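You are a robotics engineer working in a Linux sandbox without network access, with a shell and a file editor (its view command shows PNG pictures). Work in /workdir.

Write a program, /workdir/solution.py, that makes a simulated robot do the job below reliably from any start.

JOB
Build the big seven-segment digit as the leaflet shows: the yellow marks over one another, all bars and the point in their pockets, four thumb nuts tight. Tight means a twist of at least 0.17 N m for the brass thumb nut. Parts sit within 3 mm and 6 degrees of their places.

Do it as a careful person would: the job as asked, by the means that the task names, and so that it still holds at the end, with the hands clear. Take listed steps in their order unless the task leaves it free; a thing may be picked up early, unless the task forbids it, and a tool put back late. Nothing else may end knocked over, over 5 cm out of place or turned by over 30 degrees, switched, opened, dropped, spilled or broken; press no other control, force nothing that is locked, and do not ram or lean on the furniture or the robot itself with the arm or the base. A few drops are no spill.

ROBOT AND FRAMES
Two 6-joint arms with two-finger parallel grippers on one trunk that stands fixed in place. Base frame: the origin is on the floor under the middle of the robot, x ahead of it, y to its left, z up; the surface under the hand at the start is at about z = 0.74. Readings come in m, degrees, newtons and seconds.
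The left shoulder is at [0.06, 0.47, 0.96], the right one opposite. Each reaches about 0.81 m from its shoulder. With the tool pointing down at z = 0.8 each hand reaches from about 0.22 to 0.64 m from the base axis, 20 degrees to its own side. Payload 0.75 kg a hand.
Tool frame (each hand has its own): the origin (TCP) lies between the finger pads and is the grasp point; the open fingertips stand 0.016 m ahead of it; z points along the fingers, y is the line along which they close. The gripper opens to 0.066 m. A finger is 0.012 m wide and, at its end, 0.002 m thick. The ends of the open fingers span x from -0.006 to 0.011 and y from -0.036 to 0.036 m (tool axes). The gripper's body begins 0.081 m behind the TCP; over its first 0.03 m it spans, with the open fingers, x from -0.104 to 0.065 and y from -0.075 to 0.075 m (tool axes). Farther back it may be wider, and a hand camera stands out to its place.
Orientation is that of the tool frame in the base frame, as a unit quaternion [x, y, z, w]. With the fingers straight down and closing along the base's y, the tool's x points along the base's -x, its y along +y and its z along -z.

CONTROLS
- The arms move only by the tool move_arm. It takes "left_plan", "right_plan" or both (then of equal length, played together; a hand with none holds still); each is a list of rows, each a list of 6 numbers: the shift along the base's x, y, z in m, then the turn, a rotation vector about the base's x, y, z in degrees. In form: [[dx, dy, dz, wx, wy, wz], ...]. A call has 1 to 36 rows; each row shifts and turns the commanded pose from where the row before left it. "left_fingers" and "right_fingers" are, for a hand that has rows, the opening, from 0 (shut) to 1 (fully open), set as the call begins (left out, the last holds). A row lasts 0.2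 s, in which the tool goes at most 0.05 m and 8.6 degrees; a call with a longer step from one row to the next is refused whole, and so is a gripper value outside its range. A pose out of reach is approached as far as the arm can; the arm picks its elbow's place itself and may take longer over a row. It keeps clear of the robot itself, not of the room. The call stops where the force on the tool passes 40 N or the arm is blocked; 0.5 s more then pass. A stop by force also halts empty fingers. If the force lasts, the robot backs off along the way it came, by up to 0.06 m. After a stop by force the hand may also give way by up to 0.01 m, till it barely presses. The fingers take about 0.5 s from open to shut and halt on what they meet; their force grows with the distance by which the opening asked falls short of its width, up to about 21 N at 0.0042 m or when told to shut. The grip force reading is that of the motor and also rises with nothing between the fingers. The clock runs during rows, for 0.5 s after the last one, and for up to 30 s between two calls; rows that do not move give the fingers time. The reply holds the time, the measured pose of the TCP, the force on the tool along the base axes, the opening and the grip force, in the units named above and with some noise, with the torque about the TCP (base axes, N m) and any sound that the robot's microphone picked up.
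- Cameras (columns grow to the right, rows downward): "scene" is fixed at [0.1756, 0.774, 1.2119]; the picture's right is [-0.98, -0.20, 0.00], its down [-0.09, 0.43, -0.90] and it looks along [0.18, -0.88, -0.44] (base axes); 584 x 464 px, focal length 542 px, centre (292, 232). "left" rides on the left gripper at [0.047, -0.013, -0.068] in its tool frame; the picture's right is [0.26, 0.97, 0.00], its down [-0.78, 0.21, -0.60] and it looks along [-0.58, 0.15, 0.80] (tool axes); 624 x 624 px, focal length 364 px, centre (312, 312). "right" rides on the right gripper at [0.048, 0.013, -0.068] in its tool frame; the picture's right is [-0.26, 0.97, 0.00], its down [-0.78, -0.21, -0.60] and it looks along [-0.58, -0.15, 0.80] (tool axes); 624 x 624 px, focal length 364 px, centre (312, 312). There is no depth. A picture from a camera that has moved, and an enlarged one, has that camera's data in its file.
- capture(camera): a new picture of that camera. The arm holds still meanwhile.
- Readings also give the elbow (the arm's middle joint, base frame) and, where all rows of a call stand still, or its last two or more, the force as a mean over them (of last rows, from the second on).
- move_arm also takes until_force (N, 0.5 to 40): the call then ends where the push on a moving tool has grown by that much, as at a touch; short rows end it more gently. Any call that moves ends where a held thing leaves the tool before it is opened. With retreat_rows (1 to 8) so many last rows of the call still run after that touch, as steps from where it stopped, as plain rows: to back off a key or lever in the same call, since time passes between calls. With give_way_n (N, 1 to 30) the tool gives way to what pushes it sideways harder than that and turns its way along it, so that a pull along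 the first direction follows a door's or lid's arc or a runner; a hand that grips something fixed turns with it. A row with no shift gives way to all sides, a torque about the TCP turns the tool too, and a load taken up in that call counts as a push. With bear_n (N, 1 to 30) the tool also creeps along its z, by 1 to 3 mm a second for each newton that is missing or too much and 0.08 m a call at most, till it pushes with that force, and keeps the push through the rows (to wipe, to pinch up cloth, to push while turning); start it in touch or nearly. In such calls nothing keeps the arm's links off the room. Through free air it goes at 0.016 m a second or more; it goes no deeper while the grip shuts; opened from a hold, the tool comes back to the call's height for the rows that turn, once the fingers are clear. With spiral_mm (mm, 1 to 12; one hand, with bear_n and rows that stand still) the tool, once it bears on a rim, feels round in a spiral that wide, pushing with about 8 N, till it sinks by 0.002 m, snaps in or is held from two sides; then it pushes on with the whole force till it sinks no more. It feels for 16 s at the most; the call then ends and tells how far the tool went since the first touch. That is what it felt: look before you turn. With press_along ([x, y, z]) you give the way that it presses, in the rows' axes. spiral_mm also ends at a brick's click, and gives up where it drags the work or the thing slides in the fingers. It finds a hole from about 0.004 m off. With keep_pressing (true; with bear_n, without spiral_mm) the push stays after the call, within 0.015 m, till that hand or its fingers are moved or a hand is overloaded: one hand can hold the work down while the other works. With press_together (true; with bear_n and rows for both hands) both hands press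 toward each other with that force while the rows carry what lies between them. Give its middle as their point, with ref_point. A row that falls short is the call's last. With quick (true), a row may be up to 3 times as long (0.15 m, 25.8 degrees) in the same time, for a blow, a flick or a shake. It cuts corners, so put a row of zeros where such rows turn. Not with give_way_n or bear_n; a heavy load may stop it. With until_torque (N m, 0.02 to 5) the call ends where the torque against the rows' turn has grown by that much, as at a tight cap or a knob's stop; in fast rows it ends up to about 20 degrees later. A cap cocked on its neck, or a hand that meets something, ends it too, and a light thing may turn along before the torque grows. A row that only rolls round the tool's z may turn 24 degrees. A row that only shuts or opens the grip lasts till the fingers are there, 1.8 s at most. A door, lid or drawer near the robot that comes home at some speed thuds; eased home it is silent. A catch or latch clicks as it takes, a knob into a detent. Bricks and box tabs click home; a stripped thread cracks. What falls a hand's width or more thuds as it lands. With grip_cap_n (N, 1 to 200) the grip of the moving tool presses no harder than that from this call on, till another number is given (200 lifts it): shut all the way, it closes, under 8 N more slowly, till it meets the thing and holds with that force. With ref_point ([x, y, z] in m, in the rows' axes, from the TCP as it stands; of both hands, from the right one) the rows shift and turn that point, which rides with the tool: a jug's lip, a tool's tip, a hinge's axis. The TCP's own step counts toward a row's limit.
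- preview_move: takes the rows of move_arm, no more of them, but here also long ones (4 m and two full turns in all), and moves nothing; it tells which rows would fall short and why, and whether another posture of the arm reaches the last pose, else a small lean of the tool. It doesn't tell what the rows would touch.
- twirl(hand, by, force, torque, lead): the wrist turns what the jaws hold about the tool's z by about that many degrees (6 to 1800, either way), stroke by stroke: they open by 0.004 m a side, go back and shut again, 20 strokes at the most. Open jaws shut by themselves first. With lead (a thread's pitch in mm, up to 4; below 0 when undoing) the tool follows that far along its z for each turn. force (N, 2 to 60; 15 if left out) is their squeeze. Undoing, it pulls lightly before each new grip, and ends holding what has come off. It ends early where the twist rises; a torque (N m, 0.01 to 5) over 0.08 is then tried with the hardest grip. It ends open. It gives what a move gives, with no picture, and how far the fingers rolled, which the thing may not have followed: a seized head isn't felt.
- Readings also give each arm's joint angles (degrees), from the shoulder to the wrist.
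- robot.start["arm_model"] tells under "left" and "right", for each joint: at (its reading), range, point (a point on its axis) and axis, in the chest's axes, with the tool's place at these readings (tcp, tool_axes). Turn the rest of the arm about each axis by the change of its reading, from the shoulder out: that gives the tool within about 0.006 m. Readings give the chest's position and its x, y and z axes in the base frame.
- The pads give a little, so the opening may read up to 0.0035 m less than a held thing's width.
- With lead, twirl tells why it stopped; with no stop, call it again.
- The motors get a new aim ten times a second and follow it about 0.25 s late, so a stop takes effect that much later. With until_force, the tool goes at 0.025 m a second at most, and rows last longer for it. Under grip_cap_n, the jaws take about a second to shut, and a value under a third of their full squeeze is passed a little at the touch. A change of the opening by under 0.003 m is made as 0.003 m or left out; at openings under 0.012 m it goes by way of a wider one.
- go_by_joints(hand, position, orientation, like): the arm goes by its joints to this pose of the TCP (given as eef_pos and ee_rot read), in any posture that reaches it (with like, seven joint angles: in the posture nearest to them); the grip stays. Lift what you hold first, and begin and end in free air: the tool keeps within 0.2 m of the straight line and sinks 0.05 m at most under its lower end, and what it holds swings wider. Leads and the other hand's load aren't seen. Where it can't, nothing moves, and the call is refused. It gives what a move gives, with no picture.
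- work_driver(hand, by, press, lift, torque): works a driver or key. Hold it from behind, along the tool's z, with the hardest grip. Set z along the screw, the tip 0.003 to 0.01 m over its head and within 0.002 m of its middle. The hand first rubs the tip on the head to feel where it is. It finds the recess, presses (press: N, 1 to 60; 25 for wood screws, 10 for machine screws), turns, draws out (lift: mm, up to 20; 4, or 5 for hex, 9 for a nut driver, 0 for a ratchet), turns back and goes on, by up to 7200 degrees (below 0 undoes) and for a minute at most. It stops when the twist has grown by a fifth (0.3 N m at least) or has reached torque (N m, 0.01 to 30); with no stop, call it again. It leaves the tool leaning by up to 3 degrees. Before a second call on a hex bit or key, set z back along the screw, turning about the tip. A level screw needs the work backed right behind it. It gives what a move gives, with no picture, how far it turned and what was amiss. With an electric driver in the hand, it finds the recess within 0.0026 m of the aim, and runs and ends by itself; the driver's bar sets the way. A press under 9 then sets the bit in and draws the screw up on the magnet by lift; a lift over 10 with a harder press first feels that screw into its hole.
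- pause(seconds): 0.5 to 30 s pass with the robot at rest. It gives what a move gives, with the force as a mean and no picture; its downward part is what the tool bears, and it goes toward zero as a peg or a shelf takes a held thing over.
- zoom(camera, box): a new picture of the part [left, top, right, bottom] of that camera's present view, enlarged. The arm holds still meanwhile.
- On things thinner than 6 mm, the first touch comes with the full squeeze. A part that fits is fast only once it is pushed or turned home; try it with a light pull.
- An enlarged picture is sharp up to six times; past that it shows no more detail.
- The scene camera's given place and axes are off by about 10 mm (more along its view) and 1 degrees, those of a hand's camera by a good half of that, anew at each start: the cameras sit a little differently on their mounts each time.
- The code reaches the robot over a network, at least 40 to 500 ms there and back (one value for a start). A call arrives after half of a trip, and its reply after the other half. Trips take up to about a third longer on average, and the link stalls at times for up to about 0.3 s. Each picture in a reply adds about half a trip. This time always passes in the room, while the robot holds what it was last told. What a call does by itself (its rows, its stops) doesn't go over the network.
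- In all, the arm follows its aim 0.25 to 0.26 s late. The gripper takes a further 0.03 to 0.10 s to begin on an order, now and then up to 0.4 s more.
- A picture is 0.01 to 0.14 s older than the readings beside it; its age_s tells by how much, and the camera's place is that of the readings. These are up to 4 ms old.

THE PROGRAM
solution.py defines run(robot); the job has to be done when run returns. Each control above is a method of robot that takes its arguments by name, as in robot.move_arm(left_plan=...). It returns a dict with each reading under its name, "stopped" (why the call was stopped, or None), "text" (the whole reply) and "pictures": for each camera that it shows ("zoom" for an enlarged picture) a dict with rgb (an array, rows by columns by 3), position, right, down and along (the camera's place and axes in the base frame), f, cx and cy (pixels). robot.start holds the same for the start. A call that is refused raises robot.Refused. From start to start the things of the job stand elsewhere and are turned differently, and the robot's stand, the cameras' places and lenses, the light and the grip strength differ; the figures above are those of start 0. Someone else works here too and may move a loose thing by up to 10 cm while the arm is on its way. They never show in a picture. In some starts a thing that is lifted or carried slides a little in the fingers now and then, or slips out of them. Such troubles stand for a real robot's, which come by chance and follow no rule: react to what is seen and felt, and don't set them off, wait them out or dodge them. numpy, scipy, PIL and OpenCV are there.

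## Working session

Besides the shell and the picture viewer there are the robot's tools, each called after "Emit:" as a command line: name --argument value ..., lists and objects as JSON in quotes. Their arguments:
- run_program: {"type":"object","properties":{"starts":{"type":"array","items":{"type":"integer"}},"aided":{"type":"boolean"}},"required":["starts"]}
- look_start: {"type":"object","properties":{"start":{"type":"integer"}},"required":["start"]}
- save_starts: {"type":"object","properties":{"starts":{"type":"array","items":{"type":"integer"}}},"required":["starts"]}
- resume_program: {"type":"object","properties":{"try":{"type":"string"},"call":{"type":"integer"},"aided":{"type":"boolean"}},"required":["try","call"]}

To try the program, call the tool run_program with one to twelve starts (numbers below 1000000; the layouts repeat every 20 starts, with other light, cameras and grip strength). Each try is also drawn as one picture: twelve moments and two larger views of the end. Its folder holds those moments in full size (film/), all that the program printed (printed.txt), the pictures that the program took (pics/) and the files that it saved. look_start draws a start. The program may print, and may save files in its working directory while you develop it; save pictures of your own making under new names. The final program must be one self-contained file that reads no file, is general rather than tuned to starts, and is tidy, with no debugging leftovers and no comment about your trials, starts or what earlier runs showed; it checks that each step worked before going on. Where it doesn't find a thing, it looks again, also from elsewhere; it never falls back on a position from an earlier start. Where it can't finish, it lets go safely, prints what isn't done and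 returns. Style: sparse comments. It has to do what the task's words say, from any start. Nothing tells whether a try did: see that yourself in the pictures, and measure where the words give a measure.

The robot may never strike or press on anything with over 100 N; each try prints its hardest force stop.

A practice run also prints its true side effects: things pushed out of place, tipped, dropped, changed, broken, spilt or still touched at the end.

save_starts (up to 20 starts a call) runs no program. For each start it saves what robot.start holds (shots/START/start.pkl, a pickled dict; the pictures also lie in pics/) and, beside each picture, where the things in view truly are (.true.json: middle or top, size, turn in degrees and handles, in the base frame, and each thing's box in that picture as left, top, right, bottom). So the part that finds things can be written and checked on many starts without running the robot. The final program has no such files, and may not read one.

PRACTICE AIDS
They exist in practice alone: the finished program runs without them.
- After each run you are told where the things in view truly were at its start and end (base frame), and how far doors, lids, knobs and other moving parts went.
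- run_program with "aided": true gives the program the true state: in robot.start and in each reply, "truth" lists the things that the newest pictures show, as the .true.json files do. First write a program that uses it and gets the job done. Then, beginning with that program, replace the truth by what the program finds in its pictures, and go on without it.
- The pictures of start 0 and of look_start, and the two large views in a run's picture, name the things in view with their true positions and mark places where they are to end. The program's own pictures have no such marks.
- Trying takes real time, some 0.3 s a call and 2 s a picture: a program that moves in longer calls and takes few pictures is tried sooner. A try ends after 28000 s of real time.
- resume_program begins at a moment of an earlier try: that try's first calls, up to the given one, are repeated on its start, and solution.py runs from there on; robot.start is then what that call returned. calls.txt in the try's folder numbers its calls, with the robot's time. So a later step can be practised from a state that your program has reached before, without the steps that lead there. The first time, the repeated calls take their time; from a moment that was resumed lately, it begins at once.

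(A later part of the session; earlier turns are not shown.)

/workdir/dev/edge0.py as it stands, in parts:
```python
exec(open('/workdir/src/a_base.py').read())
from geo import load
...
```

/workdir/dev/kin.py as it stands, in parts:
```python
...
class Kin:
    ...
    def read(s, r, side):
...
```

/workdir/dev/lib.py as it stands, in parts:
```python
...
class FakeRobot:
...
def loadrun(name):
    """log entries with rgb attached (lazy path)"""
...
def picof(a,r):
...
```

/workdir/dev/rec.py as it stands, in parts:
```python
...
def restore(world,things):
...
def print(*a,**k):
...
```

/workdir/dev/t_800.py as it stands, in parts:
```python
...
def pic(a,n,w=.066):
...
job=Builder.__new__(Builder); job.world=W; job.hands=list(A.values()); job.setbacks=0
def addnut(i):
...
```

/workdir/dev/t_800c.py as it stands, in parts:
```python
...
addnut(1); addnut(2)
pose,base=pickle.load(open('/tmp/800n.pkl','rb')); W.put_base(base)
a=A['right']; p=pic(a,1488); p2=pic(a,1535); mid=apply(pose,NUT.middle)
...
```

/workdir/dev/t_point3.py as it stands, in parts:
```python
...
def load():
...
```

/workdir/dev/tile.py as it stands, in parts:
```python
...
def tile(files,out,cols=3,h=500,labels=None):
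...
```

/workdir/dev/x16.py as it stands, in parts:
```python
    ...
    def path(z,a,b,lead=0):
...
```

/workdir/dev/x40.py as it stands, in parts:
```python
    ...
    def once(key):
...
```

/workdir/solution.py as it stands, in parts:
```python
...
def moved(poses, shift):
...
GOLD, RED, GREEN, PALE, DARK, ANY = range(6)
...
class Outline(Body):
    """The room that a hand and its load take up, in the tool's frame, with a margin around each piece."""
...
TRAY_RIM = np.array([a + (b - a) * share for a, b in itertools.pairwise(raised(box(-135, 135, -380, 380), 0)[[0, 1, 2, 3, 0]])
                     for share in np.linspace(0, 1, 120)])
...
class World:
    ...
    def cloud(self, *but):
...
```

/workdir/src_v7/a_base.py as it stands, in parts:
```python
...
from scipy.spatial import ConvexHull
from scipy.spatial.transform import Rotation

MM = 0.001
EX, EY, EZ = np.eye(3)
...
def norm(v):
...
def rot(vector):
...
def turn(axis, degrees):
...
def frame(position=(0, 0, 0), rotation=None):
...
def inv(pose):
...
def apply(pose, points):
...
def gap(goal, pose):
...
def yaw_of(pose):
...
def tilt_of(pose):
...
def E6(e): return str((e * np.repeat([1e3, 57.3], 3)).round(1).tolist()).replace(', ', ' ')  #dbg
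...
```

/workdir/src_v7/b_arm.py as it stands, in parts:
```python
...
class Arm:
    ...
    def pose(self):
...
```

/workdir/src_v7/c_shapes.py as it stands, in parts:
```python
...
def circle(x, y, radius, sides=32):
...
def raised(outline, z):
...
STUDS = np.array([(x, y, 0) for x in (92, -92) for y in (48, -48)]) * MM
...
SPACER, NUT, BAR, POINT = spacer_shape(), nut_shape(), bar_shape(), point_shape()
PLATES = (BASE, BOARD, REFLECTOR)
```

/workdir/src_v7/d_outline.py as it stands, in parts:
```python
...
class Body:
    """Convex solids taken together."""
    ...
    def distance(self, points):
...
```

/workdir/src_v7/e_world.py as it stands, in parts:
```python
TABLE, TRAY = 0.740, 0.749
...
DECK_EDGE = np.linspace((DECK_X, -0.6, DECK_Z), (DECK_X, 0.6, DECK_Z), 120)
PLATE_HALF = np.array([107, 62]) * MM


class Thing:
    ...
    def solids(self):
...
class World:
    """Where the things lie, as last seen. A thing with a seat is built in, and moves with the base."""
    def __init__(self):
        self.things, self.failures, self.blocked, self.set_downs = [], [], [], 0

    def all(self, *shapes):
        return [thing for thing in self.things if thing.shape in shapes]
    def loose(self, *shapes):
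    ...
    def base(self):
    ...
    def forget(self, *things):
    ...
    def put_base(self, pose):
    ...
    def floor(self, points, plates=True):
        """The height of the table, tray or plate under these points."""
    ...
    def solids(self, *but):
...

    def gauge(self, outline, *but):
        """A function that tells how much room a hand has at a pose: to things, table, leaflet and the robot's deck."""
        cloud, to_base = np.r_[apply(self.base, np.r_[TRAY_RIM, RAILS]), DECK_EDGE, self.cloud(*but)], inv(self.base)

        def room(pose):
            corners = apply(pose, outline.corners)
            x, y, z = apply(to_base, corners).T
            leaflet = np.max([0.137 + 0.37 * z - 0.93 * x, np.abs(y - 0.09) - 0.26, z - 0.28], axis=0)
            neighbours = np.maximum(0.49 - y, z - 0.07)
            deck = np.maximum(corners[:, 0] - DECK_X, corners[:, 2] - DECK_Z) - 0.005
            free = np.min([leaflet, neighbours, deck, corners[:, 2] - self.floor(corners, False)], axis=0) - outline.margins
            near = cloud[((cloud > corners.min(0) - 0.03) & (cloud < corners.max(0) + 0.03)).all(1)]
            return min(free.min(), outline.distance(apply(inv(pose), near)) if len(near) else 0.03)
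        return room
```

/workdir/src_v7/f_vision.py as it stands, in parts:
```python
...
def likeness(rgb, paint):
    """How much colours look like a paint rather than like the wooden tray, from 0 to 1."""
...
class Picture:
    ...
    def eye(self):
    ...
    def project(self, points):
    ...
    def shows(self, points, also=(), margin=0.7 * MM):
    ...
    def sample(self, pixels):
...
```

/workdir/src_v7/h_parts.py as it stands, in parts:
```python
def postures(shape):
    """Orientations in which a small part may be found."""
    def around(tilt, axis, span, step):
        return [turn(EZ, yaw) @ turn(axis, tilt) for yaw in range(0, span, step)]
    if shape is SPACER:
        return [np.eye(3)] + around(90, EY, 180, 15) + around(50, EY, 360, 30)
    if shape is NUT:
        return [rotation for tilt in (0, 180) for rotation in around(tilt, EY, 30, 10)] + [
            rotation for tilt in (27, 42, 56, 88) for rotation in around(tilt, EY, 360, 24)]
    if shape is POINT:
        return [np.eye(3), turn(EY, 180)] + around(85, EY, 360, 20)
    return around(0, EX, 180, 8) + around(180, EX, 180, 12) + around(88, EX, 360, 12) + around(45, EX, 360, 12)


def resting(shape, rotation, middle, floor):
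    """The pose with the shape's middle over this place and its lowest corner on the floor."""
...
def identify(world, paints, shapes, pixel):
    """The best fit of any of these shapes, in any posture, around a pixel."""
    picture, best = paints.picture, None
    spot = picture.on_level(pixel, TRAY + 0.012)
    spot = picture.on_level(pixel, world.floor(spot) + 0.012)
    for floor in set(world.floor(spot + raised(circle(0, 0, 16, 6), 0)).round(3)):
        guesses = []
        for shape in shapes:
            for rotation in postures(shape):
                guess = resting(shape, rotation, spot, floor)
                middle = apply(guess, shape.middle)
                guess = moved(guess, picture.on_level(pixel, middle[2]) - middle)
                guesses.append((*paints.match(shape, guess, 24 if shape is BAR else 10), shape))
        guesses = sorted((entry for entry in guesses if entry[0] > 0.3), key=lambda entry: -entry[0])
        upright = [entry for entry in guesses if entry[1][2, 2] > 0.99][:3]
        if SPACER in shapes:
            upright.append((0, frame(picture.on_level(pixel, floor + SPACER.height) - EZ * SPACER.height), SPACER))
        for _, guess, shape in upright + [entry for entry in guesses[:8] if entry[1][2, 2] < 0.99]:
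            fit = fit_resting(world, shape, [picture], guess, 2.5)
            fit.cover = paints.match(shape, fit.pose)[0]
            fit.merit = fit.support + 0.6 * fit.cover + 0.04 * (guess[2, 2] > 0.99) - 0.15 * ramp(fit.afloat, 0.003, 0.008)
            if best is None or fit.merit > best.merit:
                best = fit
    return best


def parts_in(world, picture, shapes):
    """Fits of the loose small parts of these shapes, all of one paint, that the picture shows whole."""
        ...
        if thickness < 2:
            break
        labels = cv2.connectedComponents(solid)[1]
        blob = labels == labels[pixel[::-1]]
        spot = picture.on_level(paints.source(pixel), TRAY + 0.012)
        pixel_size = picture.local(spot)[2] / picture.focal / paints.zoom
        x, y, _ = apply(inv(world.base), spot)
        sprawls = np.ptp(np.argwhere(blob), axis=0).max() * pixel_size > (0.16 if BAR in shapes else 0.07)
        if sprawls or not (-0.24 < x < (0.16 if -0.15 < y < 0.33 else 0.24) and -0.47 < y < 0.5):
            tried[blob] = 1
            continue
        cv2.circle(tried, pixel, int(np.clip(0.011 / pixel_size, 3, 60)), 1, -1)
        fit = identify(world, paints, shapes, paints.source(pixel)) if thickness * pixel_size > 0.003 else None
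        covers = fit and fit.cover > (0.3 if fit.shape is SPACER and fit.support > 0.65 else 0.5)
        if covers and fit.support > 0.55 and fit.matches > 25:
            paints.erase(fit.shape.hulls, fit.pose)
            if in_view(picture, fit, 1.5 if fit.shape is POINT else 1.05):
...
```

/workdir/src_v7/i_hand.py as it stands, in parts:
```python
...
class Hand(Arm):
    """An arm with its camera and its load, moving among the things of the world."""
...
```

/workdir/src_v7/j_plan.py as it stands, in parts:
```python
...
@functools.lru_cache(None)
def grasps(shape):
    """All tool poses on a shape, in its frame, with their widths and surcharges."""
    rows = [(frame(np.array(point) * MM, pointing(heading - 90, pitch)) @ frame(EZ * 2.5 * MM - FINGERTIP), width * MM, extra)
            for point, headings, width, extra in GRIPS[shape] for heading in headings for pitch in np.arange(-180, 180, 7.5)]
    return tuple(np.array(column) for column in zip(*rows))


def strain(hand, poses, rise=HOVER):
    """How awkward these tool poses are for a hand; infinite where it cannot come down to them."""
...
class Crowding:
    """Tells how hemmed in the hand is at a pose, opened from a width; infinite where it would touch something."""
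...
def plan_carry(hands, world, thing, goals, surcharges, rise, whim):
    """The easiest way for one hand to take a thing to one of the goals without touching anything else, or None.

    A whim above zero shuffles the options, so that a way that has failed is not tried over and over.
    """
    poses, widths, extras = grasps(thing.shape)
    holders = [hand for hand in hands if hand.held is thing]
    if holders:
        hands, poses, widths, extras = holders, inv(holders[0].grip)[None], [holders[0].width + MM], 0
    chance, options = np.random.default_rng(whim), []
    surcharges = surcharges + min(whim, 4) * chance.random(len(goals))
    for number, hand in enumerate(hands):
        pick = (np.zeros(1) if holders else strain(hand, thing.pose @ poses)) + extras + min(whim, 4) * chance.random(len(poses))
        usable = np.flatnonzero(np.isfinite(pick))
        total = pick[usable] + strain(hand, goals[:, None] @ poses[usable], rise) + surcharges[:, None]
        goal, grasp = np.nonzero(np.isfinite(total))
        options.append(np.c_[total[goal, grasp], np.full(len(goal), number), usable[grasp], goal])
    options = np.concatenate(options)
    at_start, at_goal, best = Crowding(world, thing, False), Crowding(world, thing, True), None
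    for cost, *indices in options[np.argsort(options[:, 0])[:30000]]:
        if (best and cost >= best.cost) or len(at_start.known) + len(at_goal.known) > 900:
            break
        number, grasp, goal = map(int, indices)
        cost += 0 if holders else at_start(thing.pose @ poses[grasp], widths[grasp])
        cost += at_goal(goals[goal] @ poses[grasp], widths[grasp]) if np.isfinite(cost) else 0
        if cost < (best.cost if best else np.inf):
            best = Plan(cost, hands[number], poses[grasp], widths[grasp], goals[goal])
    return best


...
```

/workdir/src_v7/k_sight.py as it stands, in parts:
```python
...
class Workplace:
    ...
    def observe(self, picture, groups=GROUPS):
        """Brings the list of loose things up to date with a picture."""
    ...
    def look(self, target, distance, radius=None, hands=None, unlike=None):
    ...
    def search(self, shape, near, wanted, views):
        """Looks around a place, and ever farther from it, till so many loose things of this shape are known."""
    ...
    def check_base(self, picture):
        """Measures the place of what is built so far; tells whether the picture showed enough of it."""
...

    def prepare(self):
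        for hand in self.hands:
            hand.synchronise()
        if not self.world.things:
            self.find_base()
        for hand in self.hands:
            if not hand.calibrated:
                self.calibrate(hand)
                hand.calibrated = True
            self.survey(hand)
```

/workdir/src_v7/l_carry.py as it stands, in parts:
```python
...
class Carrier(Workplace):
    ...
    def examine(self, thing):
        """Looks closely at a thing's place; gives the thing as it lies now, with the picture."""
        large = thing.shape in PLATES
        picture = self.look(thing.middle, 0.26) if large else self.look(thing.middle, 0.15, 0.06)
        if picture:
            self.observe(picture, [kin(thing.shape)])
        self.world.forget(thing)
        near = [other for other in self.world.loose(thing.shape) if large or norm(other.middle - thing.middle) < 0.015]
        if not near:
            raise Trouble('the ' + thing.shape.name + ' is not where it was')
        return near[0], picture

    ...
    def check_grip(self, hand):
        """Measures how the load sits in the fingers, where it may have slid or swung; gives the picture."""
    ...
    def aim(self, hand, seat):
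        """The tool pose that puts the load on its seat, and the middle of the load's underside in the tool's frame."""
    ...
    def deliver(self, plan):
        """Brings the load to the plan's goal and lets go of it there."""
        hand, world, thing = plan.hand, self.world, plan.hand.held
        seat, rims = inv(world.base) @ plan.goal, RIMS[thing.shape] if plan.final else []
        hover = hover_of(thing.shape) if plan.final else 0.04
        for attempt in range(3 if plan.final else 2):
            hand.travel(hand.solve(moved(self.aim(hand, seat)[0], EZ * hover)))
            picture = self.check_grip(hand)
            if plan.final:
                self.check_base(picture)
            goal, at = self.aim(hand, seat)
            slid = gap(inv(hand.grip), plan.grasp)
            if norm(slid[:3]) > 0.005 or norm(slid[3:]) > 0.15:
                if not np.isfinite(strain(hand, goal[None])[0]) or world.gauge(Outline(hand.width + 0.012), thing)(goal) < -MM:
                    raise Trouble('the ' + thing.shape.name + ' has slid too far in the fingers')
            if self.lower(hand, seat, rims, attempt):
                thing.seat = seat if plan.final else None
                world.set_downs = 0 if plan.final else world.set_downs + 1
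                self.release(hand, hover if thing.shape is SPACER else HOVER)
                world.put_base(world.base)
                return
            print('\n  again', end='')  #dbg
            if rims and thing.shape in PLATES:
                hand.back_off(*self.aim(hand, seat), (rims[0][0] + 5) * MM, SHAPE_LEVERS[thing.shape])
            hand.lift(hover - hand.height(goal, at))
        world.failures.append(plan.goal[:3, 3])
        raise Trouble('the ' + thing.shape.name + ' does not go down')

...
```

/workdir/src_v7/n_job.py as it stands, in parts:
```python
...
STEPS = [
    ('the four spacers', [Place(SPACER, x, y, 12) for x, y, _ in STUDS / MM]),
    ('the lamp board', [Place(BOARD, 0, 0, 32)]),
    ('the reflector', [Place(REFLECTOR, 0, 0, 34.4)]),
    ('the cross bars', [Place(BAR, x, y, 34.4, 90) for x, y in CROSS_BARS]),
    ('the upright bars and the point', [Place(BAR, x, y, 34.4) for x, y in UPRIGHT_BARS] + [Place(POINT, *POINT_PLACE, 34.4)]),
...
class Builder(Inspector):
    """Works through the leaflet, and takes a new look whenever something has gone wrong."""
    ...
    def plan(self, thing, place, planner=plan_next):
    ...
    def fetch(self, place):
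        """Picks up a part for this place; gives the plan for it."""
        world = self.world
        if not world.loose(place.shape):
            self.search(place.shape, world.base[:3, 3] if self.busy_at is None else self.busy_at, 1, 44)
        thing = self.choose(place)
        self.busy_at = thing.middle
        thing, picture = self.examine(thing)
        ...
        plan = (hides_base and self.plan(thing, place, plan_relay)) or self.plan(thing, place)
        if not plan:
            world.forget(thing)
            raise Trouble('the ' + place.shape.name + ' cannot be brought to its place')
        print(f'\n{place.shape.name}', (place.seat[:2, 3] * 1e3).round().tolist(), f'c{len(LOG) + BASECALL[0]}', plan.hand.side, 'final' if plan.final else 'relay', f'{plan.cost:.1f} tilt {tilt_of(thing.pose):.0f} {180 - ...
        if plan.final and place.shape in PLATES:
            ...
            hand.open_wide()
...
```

```bash
cd /workdir/dev && cat > t_mc.py <<'E'
from t_800 import *
import sys
W.forget(*W.all(NUT))
def run(bx,by,nn):
    W.forget(*W.all(NUT)); W.put_base(frame((bx-.009,by-.006,TRAY)))
    for i in range(nn): addnut(i)
    rng=np.random.default_rng(1); poses,widths,extras=grasps(NUT)
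    print('base',bx,by,'nuts on',nn)
    for x in (175,160,148,125,108,85,56,28,0,-28,-56,-85,-108,-122,-150,-175):
        row=''
        for y in (-200,-120,-80,-50,-28,0,28,50,80,120,200,300):
            spot=apply(W.base,np.array([x,y,0])*MM); ok=0; n=0
            for tilt in (0,90,180):
                R=turn(EZ,rng.uniform(0,360))@turn(EY,tilt); fl=W.floor(spot+raised(circle(0,0,12,8),0))
                if np.ptp(fl)>.02: continue
                P=resting(NUT,R,spot,fl.max())
                if abs(x)<70 and abs(y)<42: P=resting(NUT,R,spot,TRAY+.0562)
                if abs(x)==28 and y==0: P=resting(NUT,R,spot,TRAY+.0344+.013*(x<0))
                t=Thing(NUT,P)
                if Body([s for o in W.things if o.shape not in PLATES for s in o.solids]).distance(apply(P,NUT.cloud))<-1e-3 or np.linalg.norm((apply(W.base,STUDS)-spot)[:,:2],axis=1).min()<.021: continue
                W.things.append(t); n+=1; C=Crowding(W,t,False)
                good=False
                for h in job.hands:
                    s=strain(h,P@poses)
                    good=good or any(np.isfinite(C(P@poses[i],widths[i])) for i in np.argsort(s)[:min(np.isfinite(s).sum(),150)])
                ok+=good; W.forget(t)
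            row+='  . ' if not n else '  + ' if ok==n else f' {ok}/{n}'
        print(f'{x:5d}',row)
for a in ((.385,-.08,2),(.485,-.03,1)): run(*a)
E
time python3 t_mc.py
```

```text
base 0.385 -0.08 nuts on 2
  175   +  0/3 0/3 0/3 0/3 0/3 0/3 0/3 0/3 0/3 0/3 0/3
  160   +  0/3 0/3 0/3 0/3 0/3 0/3 0/3 0/3 0/3 0/3 0/3
  148   +  0/3 0/3 0/3 0/3 0/3 0/3 0/3 0/3 0/3 0/3 0/3
  125   +   +   +  0/3 0/3 0/3 0/3 0/3 2/3  +   +   + 
  108   +   +   +   .   .   .   .   .   +   +   +   + 
   85   +   +   +   .   +   +   +   .   +   +   +   + 
   56   +   +   +   +   +   +   +   +   +   +   +   + 
   28   +   +   +   +   +  0/3  +   +   +   +   +   + 
    0   +   +   +   +   +   +   +   +   +   +   +   + 
  -28   +   +   +   +   +   +   +   +   +   +   +   + 
  -56   +   +   +   +   +   +   +   +   +   +   +   + 
  -85   +   +   +   .   +   +   +   .   +   +   +   + 
 -108   +   +   +   .   .   .   .   .   +   +   +   + 
 -122   +   +  2/3 2/3 2/3 2/3 2/3 2/3  +   +   +   + 
 -150  2/3  +  2/3 2/3 2/3 2/3 1/3 2/3 2/3 2/3  +   + 
 -175  0/3 0/3 0/3 0/3 0/3 0/3 0/3 0/3 0/3 0/3 0/3 0/3
base 0.485 -0.03 nuts on 1
  175   +  0/3 0/3 0/3 0/3 0/3 0/3 0/3 0/3 0/3 0/3 0/3
  160   +  0/3 0/3 0/3 0/3 0/3 0/3 0/3 0/3 0/3 0/3 0/3
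  148   +  0/3 0/3 0/3 0/3 0/3 0/3 0/3 0/3 0/3 0/3 0/3
  125   +   +  1/3 0/3 0/3 0/3 0/3 0/3 1/3  +   +   + 
  108   +   +   +   .   .   .   .   .   +   +   +   + 
   85   +   +   +   .  2/3 2/3  +   .   +   +   +   + 
   56   +   +   +   +   +   +   +   +   +   +   +   + 
   28   +   +   +   +   +  0/3  +   +   +   +   +   + 
    0   +   +   +   +   +   +   +   +   +   +   +   + 
  -28   +   +   +   +   +   +   +   +   +   +   +   + 
  -56   +   +   +   +   +   +   +   +   +   +   +   + 
  -85   +   +   +   .   +   +   +   .   +   +   +   + 
 -108   +   +   +   .   .   .   .   .   +   +   +   + 
 -122   +   +   +   +   +   +   +   +   +   +   +   + 
 -150   +   +   +   +   +   +   +   +   +   +   +   + 
 -175   +   +   +   +   +   +   +   +   +   +   +   + 
real	0m12.776s
user	0m23.733s
sys	0m0.064s
```

```bash
cd /workdir/dev && python3 - <<'E'
s=open('t_mc.py').read()
s=s.replace("import sys\n","import sys,inspect\nsrc=open('/workdir/src/e_world.py').read().replace('0.137 + 0.37 * z - 0.93 * x','0.93*FOOT + 0.39 * z - 0.93 * x')\nFOOT=float(sys.argv[1]); W0=World; T0=Thing; exec(src,job.plan.__globals__); job.plan.__globals__['FOOT']=FOOT; W.__class__=job.plan.__globals__['World']\n")
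s=s.replace("(175,160,148,125,108,85,56,28,0,-28,-56,-85,-108,-122,-150,-175)","(160,148,135,122)").replace("((.385,-.08,2),(.485,-.03,1))","((.385,-.08,2),(.385,-.08,1),(.435,-.03,1),(.485,-.03,1))")
open('t_mc2.py','w').write(s)
E
python3 t_mc2.py 0.173
```

```text
base 0.385 -0.08 nuts on 2
  160   +  2/3  +  2/3 2/3 1/3 0/3 0/3 0/3 2/3  +   + 
  148   +   +  2/3  +  2/3 0/3 0/3 0/3 1/3 2/3 2/3  + 
  135   +   +   +  2/3 0/3 0/3 0/3 0/3  +   +   +   + 
  122   +   +   +  1/3 0/3 0/3 0/3 0/3  +   +   +   + 
base 0.385 -0.08 nuts on 1
  160   +  2/3  +  2/3 2/3 1/3 0/3 0/3 0/3 2/3  +   + 
  148   +   +  2/3  +  2/3 0/3 0/3 0/3 1/3 2/3 2/3  + 
  135   +   +   +  2/3  +  0/3 0/3 0/3  +   +   +   + 
  122   +   +   +  1/3 0/3 0/3 0/3 0/3  +   +   +   + 
base 0.435 -0.03 nuts on 1
  160   +  2/3 1/3 0/3 0/3 0/3 0/3 0/3 0/3 1/3  +   + 
  148   +   +  0/3 0/3 0/3 0/3 0/3 0/3 1/3 2/3 2/3  + 
  135   +   +   +  0/3 0/3 0/3 0/3 0/3 2/3  +   +   + 
  122   +   +   +  0/3 0/3 0/3 0/3 0/3  +   +   +   + 
base 0.485 -0.03 nuts on 1
  160   +  1/3 0/3 0/3 0/3 0/3 0/3 0/3 0/3 1/3  +   + 
  148   +   +  0/3 0/3 0/3 0/3 0/3 0/3 0/3 1/3 2/3 2/3
  135   +   +   +  0/3 0/3 0/3 0/3 0/3 1/3  +   +   + 
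  122   +   +  2/3 0/3 0/3 0/3 0/3 0/3 1/3  +   +   + 
```

```bash
cd /workdir && sed -n 1,58p src/f_vision.py && python3 - <<'E'
import re
def sub(f,a,b):
    s=open(f).read(); assert s.count(a)==1,(f,a,s.count(a)); open(f,'w').write(s.replace(a,b))
sub('src/l_carry.py',"""        picture = self.look(thing.middle, 0.26) if large else self.look(thing.middle, 0.15, 0.06)
""","""        picture = self.look(thing.middle, 0.26) if large else self.look(thing.middle, 0.15, 0.06) or self.look(thing.middle, 0.21, 0.06)
""")
sub('src/l_carry.py',"""            picture = self.check_grip(hand)
            if plan.final:
                self.check_base(picture)
            goal, at = self.aim(hand, seat)
""","""            picture, before = self.check_grip(hand), world.base
            if plan.final:
                self.check_base(picture)
            if attempt == 0:
                undo = before @ inv(world.base)
            elif attempt == 1 and thing.shape not in PLATES:
                world.put_base(undo @ world.base)  # A view past the load can mislead, so its correction is left out for once.
            goal, at = self.aim(hand, seat)
""")
sub('src/h_parts.py',"for tilt in (27, 42, 56, 88) for","for tilt in (27, 42, 56, 88, 124, 150) for")
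sub('src/h_parts.py',"guesses[:8] if","guesses[:12 if NUT in shapes else 8] if")
sub('src/e_world.py',"""PLATE_HALF = np.array([107, 62]) * MM
""","""PLATE_HALF = np.array([107, 62]) * MM
LEAFLET_FOOT = 0.147
""")
sub('src/e_world.py',"""[], [], [], 0
""","""[], [], [], 0
        self.leaflet_foot = (0, LEAFLET_FOOT)
""")
sub('src/e_world.py',"""            leaflet = np.max([0.137 + 0.37 * z - 0.93 * x, np.abs(y - 0.09) - 0.26, z - 0.28], axis=0)
""","""            foot = np.maximum(self.leaflet_foot[0] * y + self.leaflet_foot[1], LEAFLET_FOOT)
            leaflet = np.max([0.93 * (foot - x) + 0.37 * z, np.abs(y - 0.09) - 0.26, z - 0.28], axis=0)
""")
sub('src/e_world.py',"LEAFLET_FOOT = 0.147","LEAFLET_FOOT = 0.1473")
sub('src/k_sight.py',"""    def prepare(self):
""","""    def find_leaflet(self, near):
        \"\"\"Measures the line of the leaflet's foot, which till then is taken to be as near as it can be; tells whether it did.\"\"\"
        world, feet = self.world, []
        picture = self.look(apply(world.base, (0.16, np.clip(apply(inv(world.base), near)[1], 0, 0.2), 0)), 0.26)
        for y in np.arange(-0.1, 0.3, 0.008) if picture else ():
            line = np.linspace((0.146, y, TABLE - TRAY), (0.22, y, TABLE - TRAY), 75)
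            points = apply(world.base, line)
            mat = likeness(picture.sample(picture.project(points)[None]), GREEN)[0] > 0.3
            if mat[0] and not mat.all() and picture.shows(points[:mat.argmin() + 3], world.solids(), 3 * MM).all():
                feet.append(line[mat.argmin(), :2])
        if len(feet) < 12:
            return False
        x, y = np.transpose(feet)
        world.leaflet_foot = theilslopes(x - 2 * MM, y)[:2]
        return True

    def prepare(self):
""")
sub('src/a_base.py',"""import Rotation
""","""import Rotation
from scipy.stats import theilslopes
""")
sub('src/n_job.py',"""        if not plan:
            world.forget(thing)
""","""        if not plan and self.find_leaflet(thing.middle):
            plan = self.plan(thing, place)
        if not plan:
            world.forget(thing)
""")
E
```

```text
def ramp(value, start, end):
    return np.clip((value - start) / (end - start), 0, 1)


def tint(rgb):
    """How much red there is over green, and how much green over blue."""
    logs = np.log(rgb + np.float32(8))
    return logs[..., 0] - logs[..., 1], logs[..., 1] - logs[..., 2]


def likeness(rgb, paint):
    """How much colours look like a paint rather than like the wooden tray, from 0 to 1."""
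    (warm, dry), light = tint(rgb), rgb.mean(-1)
    if paint == GOLD:
        golden = np.maximum(ramp(dry - 1.6 * warm, 0.17, 0.37), ramp(dry, 0.68, 0.92))
        glare = ramp(rgb[..., :2].min(-1), 240, 250)
        return np.maximum(glare, golden * ramp(warm, -0.2, -0.05) * ramp(warm - 0.25 * dry, 0.5, 0.35))
    if paint == RED:
        return ramp(warm - 0.55 * dry, 0.08, 0.35)
    if paint == GREEN:
        return ramp(warm, 0, -0.2)
    if paint == PALE:
        return ramp(np.hypot(1.5 * (warm - 0.03), dry - 0.06), 0.36, 0.2) * ramp(light, 55, 85)
    if paint == DARK:
        return ramp(np.hypot(warm, dry - 0.05), 0.45, 0.25) * ramp(light, 130, 90)
    return np.ones_like(light)


def hidden(eye, points, solids, margin=0.0):
    """Which points lie behind any of these convex solids, seen from the eye."""
    result = np.zeros(len(points), bool)
    rays = points - eye
    reach = 1 - 0.6 * MM / np.linalg.norm(rays, axis=1)
    for planes in solids:
        slope = rays @ planes[:, :3].T
        share = (margin - planes[:, :3] @ eye - planes[:, 3]) / np.where(slope == 0, 1e-12, slope)
        enter = np.where(slope < 0, share, 0).max(1)
        leave = np.where(slope >= 0, share, 1).min(1)
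        result |= (enter < leave) & (enter < reach)
    return result


class Picture:
    """A hand camera's picture with the camera's true pose and whatever stands in front of the scene."""

    def __init__(self, data, gains, pose, blockers):
        self.rgb = np.where(data['rgb'] > 250, 255, np.clip((data['rgb'] + 8.0) * gains - 8, 0, 255)).astype(np.float32)
        self.size = np.array(self.rgb.shape[1::-1])
        self.focal, self.centre = data['f'], np.array([data['cx'], data['cy']]) - 0.5
        self.pose, self.blockers = pose, list(blockers)

    @property
    def eye(self):
        return self.pose[:3, 3]

    def local(self, points):
```

```bash
cd /workdir/dev && cat > t_lf.py <<'E'
from lib import *
ims=[];labs=[]
for d in sorted(glob.glob('/workdir/runs/037_*')+glob.glob('/workdir/runs/039_*')):
    name=os.path.basename(d); L,P=loadrun(name); ck=pickle.load(open(d+'/step5.ck','rb')); rb=FakeRobot(L[0][2]); W=World()
    A={s:Hand(rb,s,W) for s in('left','right')}
    for h,c in zip(A.values(),ck['hands']): h.offset,h.mount,h.shift,h.gains=c['offset'],c['mount'],c['shift'],c.get('gains',np.ones(3))
    job=Builder.__new__(Builder); job.world=W; job.hands=list(A.values()); out=[]; best=None
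    for r in P:
        if 'things' not in r or 'zoom' in r['pictures'] or r.get('held') or len(r['things'])<8: continue
        pp=list(r['pictures'].values())[0]
        if pp['position'][2]<.96: continue
        restore(W,r['things']); p=picof(A[r['side']],r); job.look=lambda *a,**k:p; W.leaflet_foot=(0,LEAFLET_FOOT)
        if job.find_leaflet(np.zeros(3)):
            out.append(f'{W.leaflet_foot[1]*1e3+W.leaflet_foot[0]*100:.0f}/{np.degrees(W.leaflet_foot[0]):.1f}')
            im=np.clip(p.rgb,0,255).astype('u1')
            for y in np.arange(-.17,.35,.01):
                u=p.project(apply(W.base,(W.leaflet_foot[0]*y+W.leaflet_foot[1],y,TABLE-TRAY))); cv2.circle(im,(int(u[0]),int(u[1])),3,(255,0,255),-1)
            best=im
    print(name,' '.join(out))
    if best is not None: ims.append(best); labs.append(name[-3:])
tile(ims[:18],'/workdir/view/a.jpg',6,280,labs[:18])
E
python3 t_lf.py
```

```text
037_start503 217/-10.5 218/-10.4 214/-10.7
037_start504 218/7.2 213/7.2
037_start506 206/8.2 206/8.2 205/8.2 206/7.8 205/8.2 204/8.2 204/8.1 197/6.0 184/5.8
037_start507 189/1.7 190/1.4 189/1.8 186/1.4 183/1.8 184/2.0 178/2.4 180/2.8 178/3.2 173/3.6 176/3.8 175/3.6
037_start509 222/13.7 223/13.6 223/13.5 224/13.4 222/13.6 214/12.8
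037_start511 195/-8.8 195/-8.8 193/-8.4 187/-9.9
037_start512 177/-6.1 177/-6.1 178/-6.1 176/-6.1 177/-5.9 175/-6.0 171/-6.1 170/-6.1 172/-5.7 169/-5.9 171/-5.8 171/-5.8 171/-6.0 170/-5.8 172/-6.1
037_start513 198/-8.1 202/-7.9 200/-7.6 196/-8.2 199/-7.2 196/-7.4 197/-7.2 193/-7.9 194/-7.2
037_start514 221/6.1 221/6.5 215/5.4 214/5.1
037_start516 172/-3.9 172/-3.6 172/-3.6 174/-3.6 173/-3.9 172/-3.8 172/-3.9 172/-3.9 163/-5.7 163/-5.7 163/-5.7 162/-6.3 162/-6.4 162/-6.3 164/-6.0 162/-5.9 159/-6.5 161/-6.0 162/-6.0 161/-6.1 160/-6.1 160/-6.3 159/-6.1 159/-6.1 163/-6.3 160/-6.1 160/-6.1
037_start517 203/11.9 203/12.1 204/12.5 205/11.9 204/12.1 204/11.9 206/12.1 200/11.7 198/11.5 196/11.3
037_start518 215/9.9 217/10.1 216/10.6
039_start612 177/-6.1 176/-6.3 177/-6.0 176/-6.1
039_start613 198/-8.1 199/-7.8 200/-7.2 193/-6.7
039_start614 221/6.5 221/6.1 221/6.3 215/5.4 215/5.2
039_start615 184/-6.4 184/-6.3 185/-6.4 185/-6.3 186/-6.1 184/-7.2 187/-5.6 185/-5.6 181/-5.4
039_start616 172/-3.9 172/-3.6 173/-3.6 172/-3.6 172/-3.9 169/-4.9 168/-5.0
039_start617 203/12.1 205/11.9 204/12.2 203/12.0 203/11.8 205/12.2 218/11.9 199/10.7 199/10.7
039_start618 216/10.0 216/10.0 219/10.1
039_start619 193/-4.3 194/-4.4 185/-5.1
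039_start623 218/-10.7 217/-9.9 215/-10.7
039_start624 218/7.2 212/6.3 210/5.9 211/6.4
039_start626 205/8.4 206/8.2 207/8.2 206/8.1 206/8.2 206/8.4 203/7.2 201/7.2 198/7.2 198/7.2
039_start630 184/4.1 187/3.9 184/3.8 185/4.1 181/4.2 180/4.3
```

View /workdir/view/a.jpg

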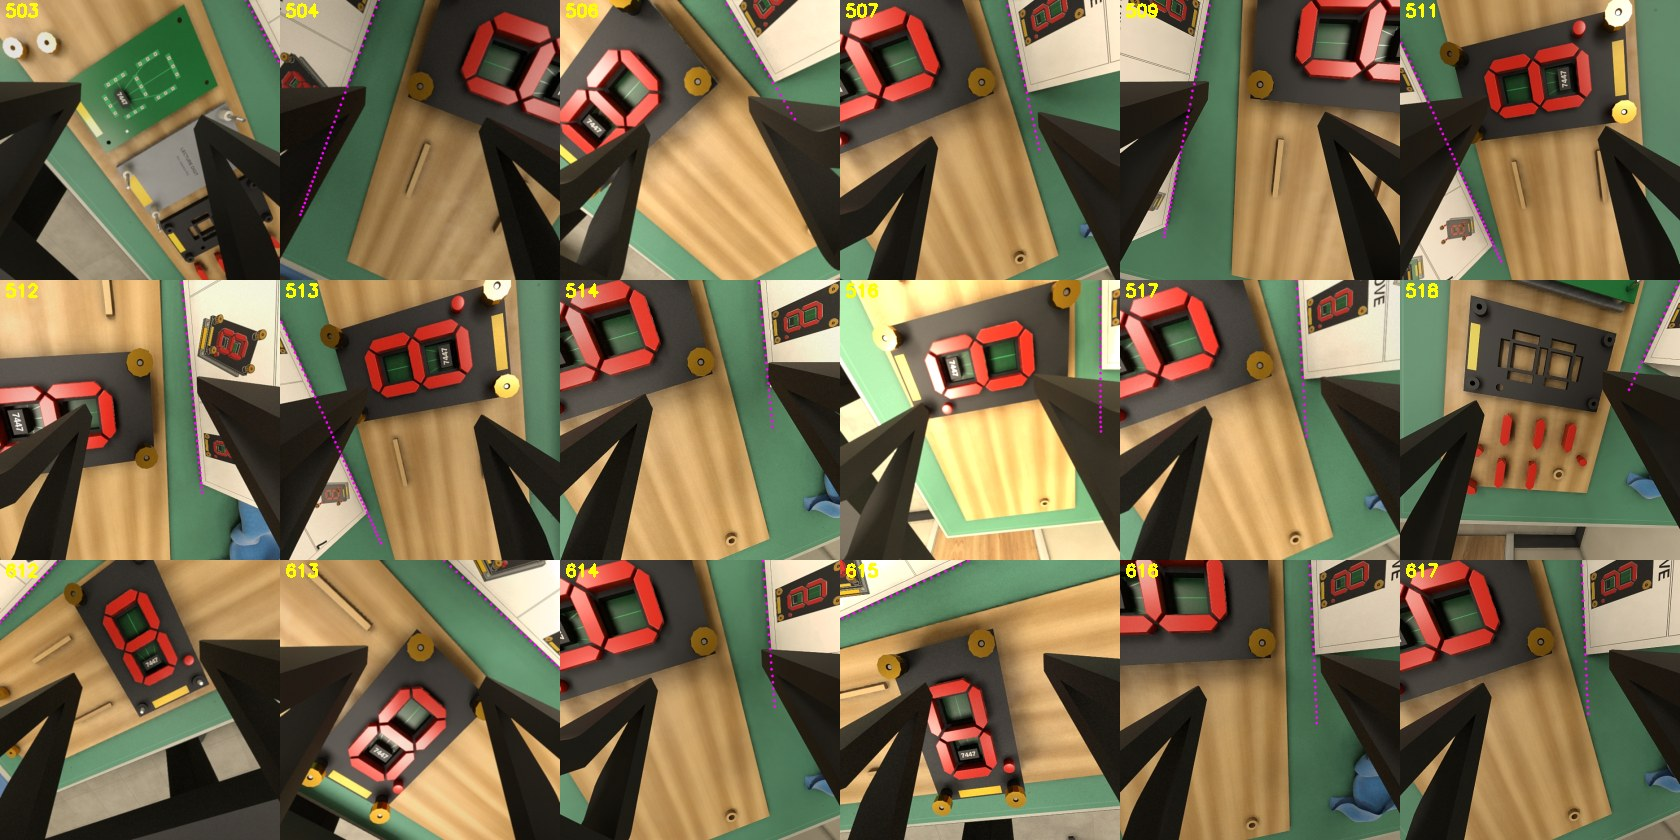

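```bash
cd /workdir && python3 - <<'E'
def sub(f,a,b):
    s=open(f).read(); assert s.count(a)==1,(f,a,s.count(a)); open(f,'w').write(s.replace(a,b))
sub('src/e_world.py',"LEAFLET_FOOT = 0.1473","NEAREST_LEAFLET = frame(EX * 0.1473)")
sub('src/e_world.py',"""        self.things, self.failures, self.blocked, self.set_downs = [], [], [], 0
        self.leaflet_foot = (0, LEAFLET_FOOT)
""","""        self.things, self.failures, self.blocked, self.set_downs, self.leaflet = [], [], [], 0, None
""")
sub('src/e_world.py',"""            x, y, z = apply(to_base, corners).T
            foot = np.maximum(self.leaflet_foot[0] * y + self.leaflet_foot[1], LEAFLET_FOOT)
            leaflet = np.max([0.93 * (foot - x) + 0.37 * z, np.abs(y - 0.09) - 0.26, z - 0.28], axis=0)
            neighbours = np.maximum(0.49 - y, z - 0.07)
""","""            _, y, z = apply(to_base, corners).T
            leaflet, neighbours = self.from_leaflet(corners), np.maximum(0.49 - y, z - 0.07)
""")
sub('src/e_world.py',"""    def gauge(self, outline, *but):
""","""    def from_leaflet(self, points):
        \"\"\"How far points are from the leaflet, which is taken to be as near as it can be till it has been measured.\"\"\"
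        x = apply(inv(self.base @ NEAREST_LEAFLET if self.leaflet is None else self.leaflet), points).T[0]
        _, y, z = apply(inv(self.base), points).T
        return np.max([0.37 * z - 0.93 * x, np.abs(y - 0.09) - 0.26, z - 0.28], axis=0)

    def gauge(self, outline, *but):
""")
sub('src/h_parts.py',"""not (-0.24 < x < (0.16 if -0.15 < y < 0.33 else 0.24) and -0.47 < y < 0.5):""","""world.from_leaflet(spot) < -0.008 or not (abs(x) < 0.24 and -0.47 < y < 0.5):""")
s=open('src/k_sight.py').read(); i=s.index("    def find_leaflet"); j=s.index("    def prepare")
s=s[:i]+'''    def find_leaflet(self):
        """Measures the line where the mat ends at the leaflet's foot; tells whether that is news."""
        world, feet = self.world, []
        for side in (0, 0.15) if world.leaflet is None else ():
            picture = self.look(apply(world.base, (0.17, side, 0)), 0.26)
            for y in np.arange(-0.1, 0.3, 0.008) if picture else ():
                points = apply(world.base, np.linspace((0.146, y, TABLE - TRAY), (0.25, y, TABLE - TRAY), 105))
                mat = likeness(picture.sample(picture.project(points)[None]), GREEN)[0] > 0.3
                if mat[0] and not mat.all() and picture.shows(points[:mat.argmin() + 3], world.solids(), 3 * MM).all():
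                    feet.append(points[mat.argmin()])
        if len(feet) > 11:
            slope, x = theilslopes(*np.transpose(feet)[:2], method='joint')[:2]
            world.leaflet = frame((x - 2 * MM, 0, TRAY), rot(-EZ * math.atan(slope)))
        return len(feet) > 11

'''+s[j:]
open('src/k_sight.py','w').write(s)
sub('src/n_job.py',"if not plan and self.find_leaflet(thing.middle):","if not plan and self.find_leaflet():")
sub('src/n_job.py',"""        if not world.loose(place.shape):
            self.search(""","""        if not world.loose(place.shape):
            self.find_leaflet()
            self.search(""")
E
cd dev && python3 - <<'E'
s=open('t_lf.py').read()
s=s.replace("W.leaflet_foot=(0,LEAFLET_FOOT)","W.leaflet=None").replace("job.find_leaflet(np.zeros(3))","job.find_leaflet()")
s=s.replace("f'{W.leaflet_foot[1]*1e3+W.leaflet_foot[0]*100:.0f}/{np.degrees(W.leaflet_foot[0]):.1f}'","f'{apply(W.leaflet,(0,W.base[1,3]+.1,0))[0]*1e3:.0f}/{yaw_of(W.leaflet):.1f}'")
s=s.replace("apply(W.base,(W.leaflet_foot[0]*y+W.leaflet_foot[1],y,TABLE-TRAY))","apply(W.leaflet,(0,y+W.base[1,3],TABLE-TRAY))")
open('t_lf.py','w').write(s)
E
python3 t_lf.py | cut -c1-200; cat > t_800d.py <<'E'
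from t_800 import *
a=A['right']; addnut(1); addnut(2)
W.put_base(pickle.load(open('/tmp/800n.pkl','rb'))[1])
for n in (1022,1024,1488,1535):
    p=pic(a,n); F=parts_in(W,p,(NUT,))
    print(n,[((apply(inv(W.base),apply(f.pose,NUT.middle))*1e3).round(1).tolist(),round(tilt_of(f.pose)),round(f.support,2)) for f in F])
p=pic(a,1535); job.observe(p,[(NUT,)]); nut=W.loose(NUT)[0]; place=STEPS[5][1][3]
print('before',job.plan(nut,place)); job.look=lambda *a,**k:p; print(job.find_leaflet(),E6(gap(inv(W.base)@W.leaflet,np.eye(4))))
for leg in range(5):
    t=time.time(); pl=job.plan(nut,place)
    if not pl: print('no plan'); break
    print(pl.hand.side,pl.final,round(pl.cost,1),'tool',round(180-tilt_of(nut.pose@pl.grasp)),round(180-tilt_of(pl.goal@pl.grasp)),'to',(apply(inv(W.base),pl.goal[:3,3])*1e3).round(),round(tilt_of(pl.goal)),f'{time.time()-t:.1f}s')
    if pl.final: break
    nut.pose=pl.goal; W.set_downs+=1
E
python3 t_800d.py
```

```text
037_start503 626/-18.2 710/10.8 710/10.8 711/10.8 708/10.8 710/10.9 708/10.7 708/10.6 708/11.0 707/10.7 708/11.0
037_start504 706/-8.2 706/-8.2 706/-7.9 706/-7.9 705/-8.0 707/-8.5 706/-8.8
037_start506 696/-8.2 696/-8.2 695/-8.2 695/-8.1 695/-8.2 693/-7.2 695/-8.2 694/-8.1 694/-8.3 696/-8.4
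037_start507 618/-2.1 619/-1.8 620/-1.8 618/-2.1 615/-0.4 618/-2.0 617/-2.0 618/-2.2 616/-1.8 618/-2.2 616/-1.6 618/-2.2 616/-1.9 618/-2.1 617/-1.8
037_start509 664/-13.3 665/-13.4 666/-13.2 667/-13.2 665/-13.0 666/-13.3 666/-13.5 665/-13.2 664/-13.3
037_start511 617/7.2 623/8.8 624/8.8 624/9.2 622/8.4 623/8.8 622/8.6
037_start512 666/4.5 670/5.9 670/5.8 671/5.8 670/5.9 671/5.7 669/5.9 671/5.6 671/5.6 669/5.7 669/5.8 670/5.6 667/5.7 670/5.7 668/5.7 670/5.8 668/5.7 670/5.7 670/5.8
037_start513 586/8.5 586/8.3 587/8.4 587/8.7 585/8.5 584/7.8 585/8.4 584/8.3 585/8.4 585/8.1
037_start514 694/-8.2 698/-7.3 701/-8.2 698/-7.6 697/-7.4 697/-7.6 699/-8.3 696/-7.3 696/-7.2
037_start516 606/4.2 607/4.5 607/4.2 607/4.2 608/4.2 607/4.5 606/4.5 608/4.2 608/4.5 605/4.8 608/4.5 607/4.2 607/4.3 607/4.3 607/4.3 607/4.1 607/4.3 607/4.1 610/4.5 608/4.5 606/4.7 607/4.2 605/4.2 605
037_start517 688/-12.2 688/-12.1 688/-12.4 692/-12.8 634/8.4 687/-11.9 677/-7.3 689/-12.1 684/-10.7 688/-11.7 688/-12.3 689/-12.3 689/-12.3 689/-12.1 687/-12.0
037_start518 651/-9.2 652/-9.4 653/-9.9 653/-9.2 653/-9.9 653/-9.4 652/-9.5 653/-9.5
039_start612 675/7.3 673/6.3 673/6.5 673/6.5 674/6.1 673/6.2 671/7.3 672/6.3
039_start613 586/8.4 587/8.1 587/8.3 588/8.4 584/7.4 584/8.3 584/8.9
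039_start614 696/-7.4 697/-7.3 698/-7.2 698/-7.2 700/-6.4 698/-7.3 697/-7.2 697/-7.3 697/-7.9 699/-7.8 696/-7.1 695/-7.1
039_start615 673/5.2 675/5.9 675/5.8 676/5.9 674/6.7 676/5.8 675/5.8 676/5.1 676/6.6 676/5.8 675/5.8 674/5.7
039_start616 603/4.3 603/3.9 604/3.6 604/3.6 605/3.6 604/3.6 603/3.9 603/4.2 603/3.9 603/3.9
039_start617 688/-12.2 686/-12.4 686/-12.2 688/-12.3 687/-12.2 655/-0.1 441/56.6 687/-12.3 687/-12.3 686/-12.2 686/-12.1 687/-12.3 687/-12.1 687/-12.3 687/-12.4 687/-12.5
039_start618 652/-10.1 648/-9.7 649/-9.7 652/-9.7 651/-9.6 650/-10.1 652/-10.0 650/-9.8
039_start619 664/2.4 664/2.0 665/2.0 663/2.0
039_start623 673/-2.6 711/10.9 711/10.8 711/11.2 709/10.9 710/10.7 710/11.2
039_start624 706/-7.9 707/-8.2 706/-7.9 707/-7.9 707/-7.9 706/-8.0 707/-8.4 705/-8.0 706/-8.4
039_start626 695/-8.3 696/-8.2 697/-8.2 696/-8.1 696/-8.1 696/-8.2 696/-8.3 696/-8.0 694/-8.2 694/-7.7 694/-7.7
039_start630 727/-3.6 727/-3.4 727/-3.3 729/-3.6 726/-3.5 725/-3.5
1022 [([144.1, -1.1, 4.2], 149, np.float64(0.86))]
1024 [([144.1, -0.9, 4.1], 149, np.float64(0.86))]
1488 [([144.7, -1.5, 3.9], 151, np.float64(0.88))]
1535 [([144.6, -1.3, 3.8], 151, np.float64(0.89))]
before None
True [169.0 92.6 0.1 0.0 0.0 -0.0]
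no plan
```

```bash
cd /workdir && cmp solution.py solution_v7.py && echo "solution.py == v7" && python3 - <<'E'
def sub(f,a,b):
    s=open(f).read(); assert s.count(a)==1,(f,a,s.count(a)); open(f,'w').write(s.replace(a,b))
sub('src/k_sight.py',"""        if len(feet) > 11:
            slope, x = theilslopes(*np.transpose(feet)[:2], method='joint')[:2]
            world.leaflet = frame((x - 2 * MM, 0, TRAY), rot(-EZ * math.atan(slope)))
        return len(feet) > 11
""","""        if len(feet) < 14:
            return False
        x, y, _ = np.transpose(feet)
        slope, start = theilslopes(x, y, method='joint')[:2]
        if abs(slope) < 0.3 and np.percentile(np.abs(start + slope * y - x), 80) < 2.5 * MM:
            world.leaflet = frame((start - 2 * MM, 0, TRAY), rot(-EZ * math.atan(slope)))
        return world.leaflet is not None
""")
E
cd dev && cat >> t_800d.py <<'E'
poses,widths,extras=grasps(NUT); O=Outline(.0351); h=a
s=strain(h,nut.pose@poses); u=np.flatnonzero(np.isfinite(s)); rows=[]
for i in u:
    P=moved(nut.pose@poses[i],EZ*2.5*MM); c=apply(P,O.corners)
    leaf=(W.from_leaflet(c)-O.margins).min(); fl=(c[:,2]-W.floor(c,False)-O.margins).min()
    th=O.distance(apply(inv(P),W.cloud(nut))); rim=O.distance(apply(inv(P),apply(W.base,TRAY_RIM))); own=O.distance(apply(inv(P),apply(nut.pose,NUT.cloud)))
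    rows.append((s[i],180-tilt_of(P),*(P[:3,1].round(2)),*(np.array([leaf,fl,th,rim,own])*1e3)))
print('strain tilt yaxis leaf floor things rim own')
for r in sorted(rows,key=lambda r:-min(r[5:]))[:8]: print('  ',np.array(r).round(1))
E
python3 t_800d.py | tail -11
```

```text
solution.py == v7
True [169.0 92.6 0.1 0.0 0.0 -0.0]
no plan
strain tilt yaxis leaf floor things rim own
   [ 0.5 13.   0.2 -1.  -0.2 -2.2  3.9  2.2  4.3  4.6]
   [ 0.4 19.1  0.2 -1.  -0.2 10.7  3.3 -2.3  3.7  4.7]
   [ 0.7 26.   0.2 -1.  -0.2 13.7  2.7 -6.1  2.9  4.7]
   [ 1.4 38.   0.6 -0.7 -0.4 -4.1  1.7 -7.6  6.3  4.2]
   [ 0.4 19.1 -0.2  1.   0.2 -4.3  3.3 -9.7  3.7  4.7]
   [  1.9  33.1   0.2  -1.   -0.2  14.    2.6 -10.7   2.1   4.7]
   [  1.   32.2   0.6  -0.7  -0.4 -11.8   2.1  -2.9   6.6   4.2]
   [  1.9  44.2  -0.6   0.7   0.4   1.2   1.3 -13.6   5.8   4.2]
```

```bash
cd /workdir && python3 - <<'E'
def sub(f,a,b):
    s=open(f).read(); assert s.count(a)==1,(f,a,s.count(a)); open(f,'w').write(s.replace(a,b))
sub('src/j_plan.py','''def grasps(shape):
    """All tool poses on a shape, in its frame, with their widths and surcharges."""
''','''def grasps(shape, whim=0):
    """All tool poses on a shape, in its frame, with their widths and surcharges; each whim gives other leans."""
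    pitches = np.arange(-180, 180, 7.5) + 7.5 * (0.38 * whim % 1)
''')
sub('src/j_plan.py',"for heading in headings for pitch in np.arange(-180, 180, 7.5)]","for heading in headings for pitch in pitches]")
sub('src/j_plan.py',"""    poses, widths, extras = grasps(thing.shape)
    holders =""","""    poses, widths, extras = grasps(thing.shape, whim)
    holders =""")
E
cd dev && cat > t_800e.py <<'E'
from t_800 import *
a=A['right']; addnut(1); addnut(2)
W.put_base(pickle.load(open('/tmp/800n.pkl','rb'))[1])
p=pic(a,1535); job.observe(p,[(NUT,)]); nut=W.loose(NUT)[0]; place=STEPS[5][1][3]; job.look=lambda *a,**k:p; print(job.find_leaflet()); P0=nut.pose
for whim in range(0,10):
    nut.pose=P0; W.set_downs=0; job.setbacks=whim; o=[]
    for leg in range(5):
        pl=job.plan(nut,place)
        if not pl: o.append('no plan'); break
        o.append(f"{pl.hand.side[0]} {pl.cost:.0f} tool {180-tilt_of(nut.pose@pl.grasp):.0f},{180-tilt_of(pl.goal@pl.grasp):.0f} to {(apply(inv(W.base),pl.goal[:3,3])*1e3).round()} t{tilt_of(pl.goal):.0f}")
        if pl.final: break
        nut.pose=pl.goal; W.set_downs+=1
    print(whim,' | '.join(o))
E
python3 t_800e.py
```

```text
True
0 no plan
1 r 32 tool 15,40 to [   0. -212.   15.] t180 | r 12 tool 40,50 to [ -44. -246.   12.] t90 | r 4 tool 42,48 to [-92. -48.  60.] t0
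2 no plan
3 no plan
4 no plan
5 no plan
6 r 30 tool 15,40 to [ -40. -212.   15.] t180 | r 13 tool 40,50 to [  47. -295.   12.] t90 | r 7 tool 40,50 to [-92. -48.  60.] t0
7 no plan
8 no plan
9 r 34 tool 15,41 to [  40. -292.   15.] t180 | r 14 tool 4,4 to [  40. -292.   15.] t180 | r 17 tool 4,4 to [  40. -292.   15.] t180 | r 20 tool 4,4 to [  40. -292.   15.] t180 | r 23 tool 4,4 to [  40. -292.   15.] t180
```

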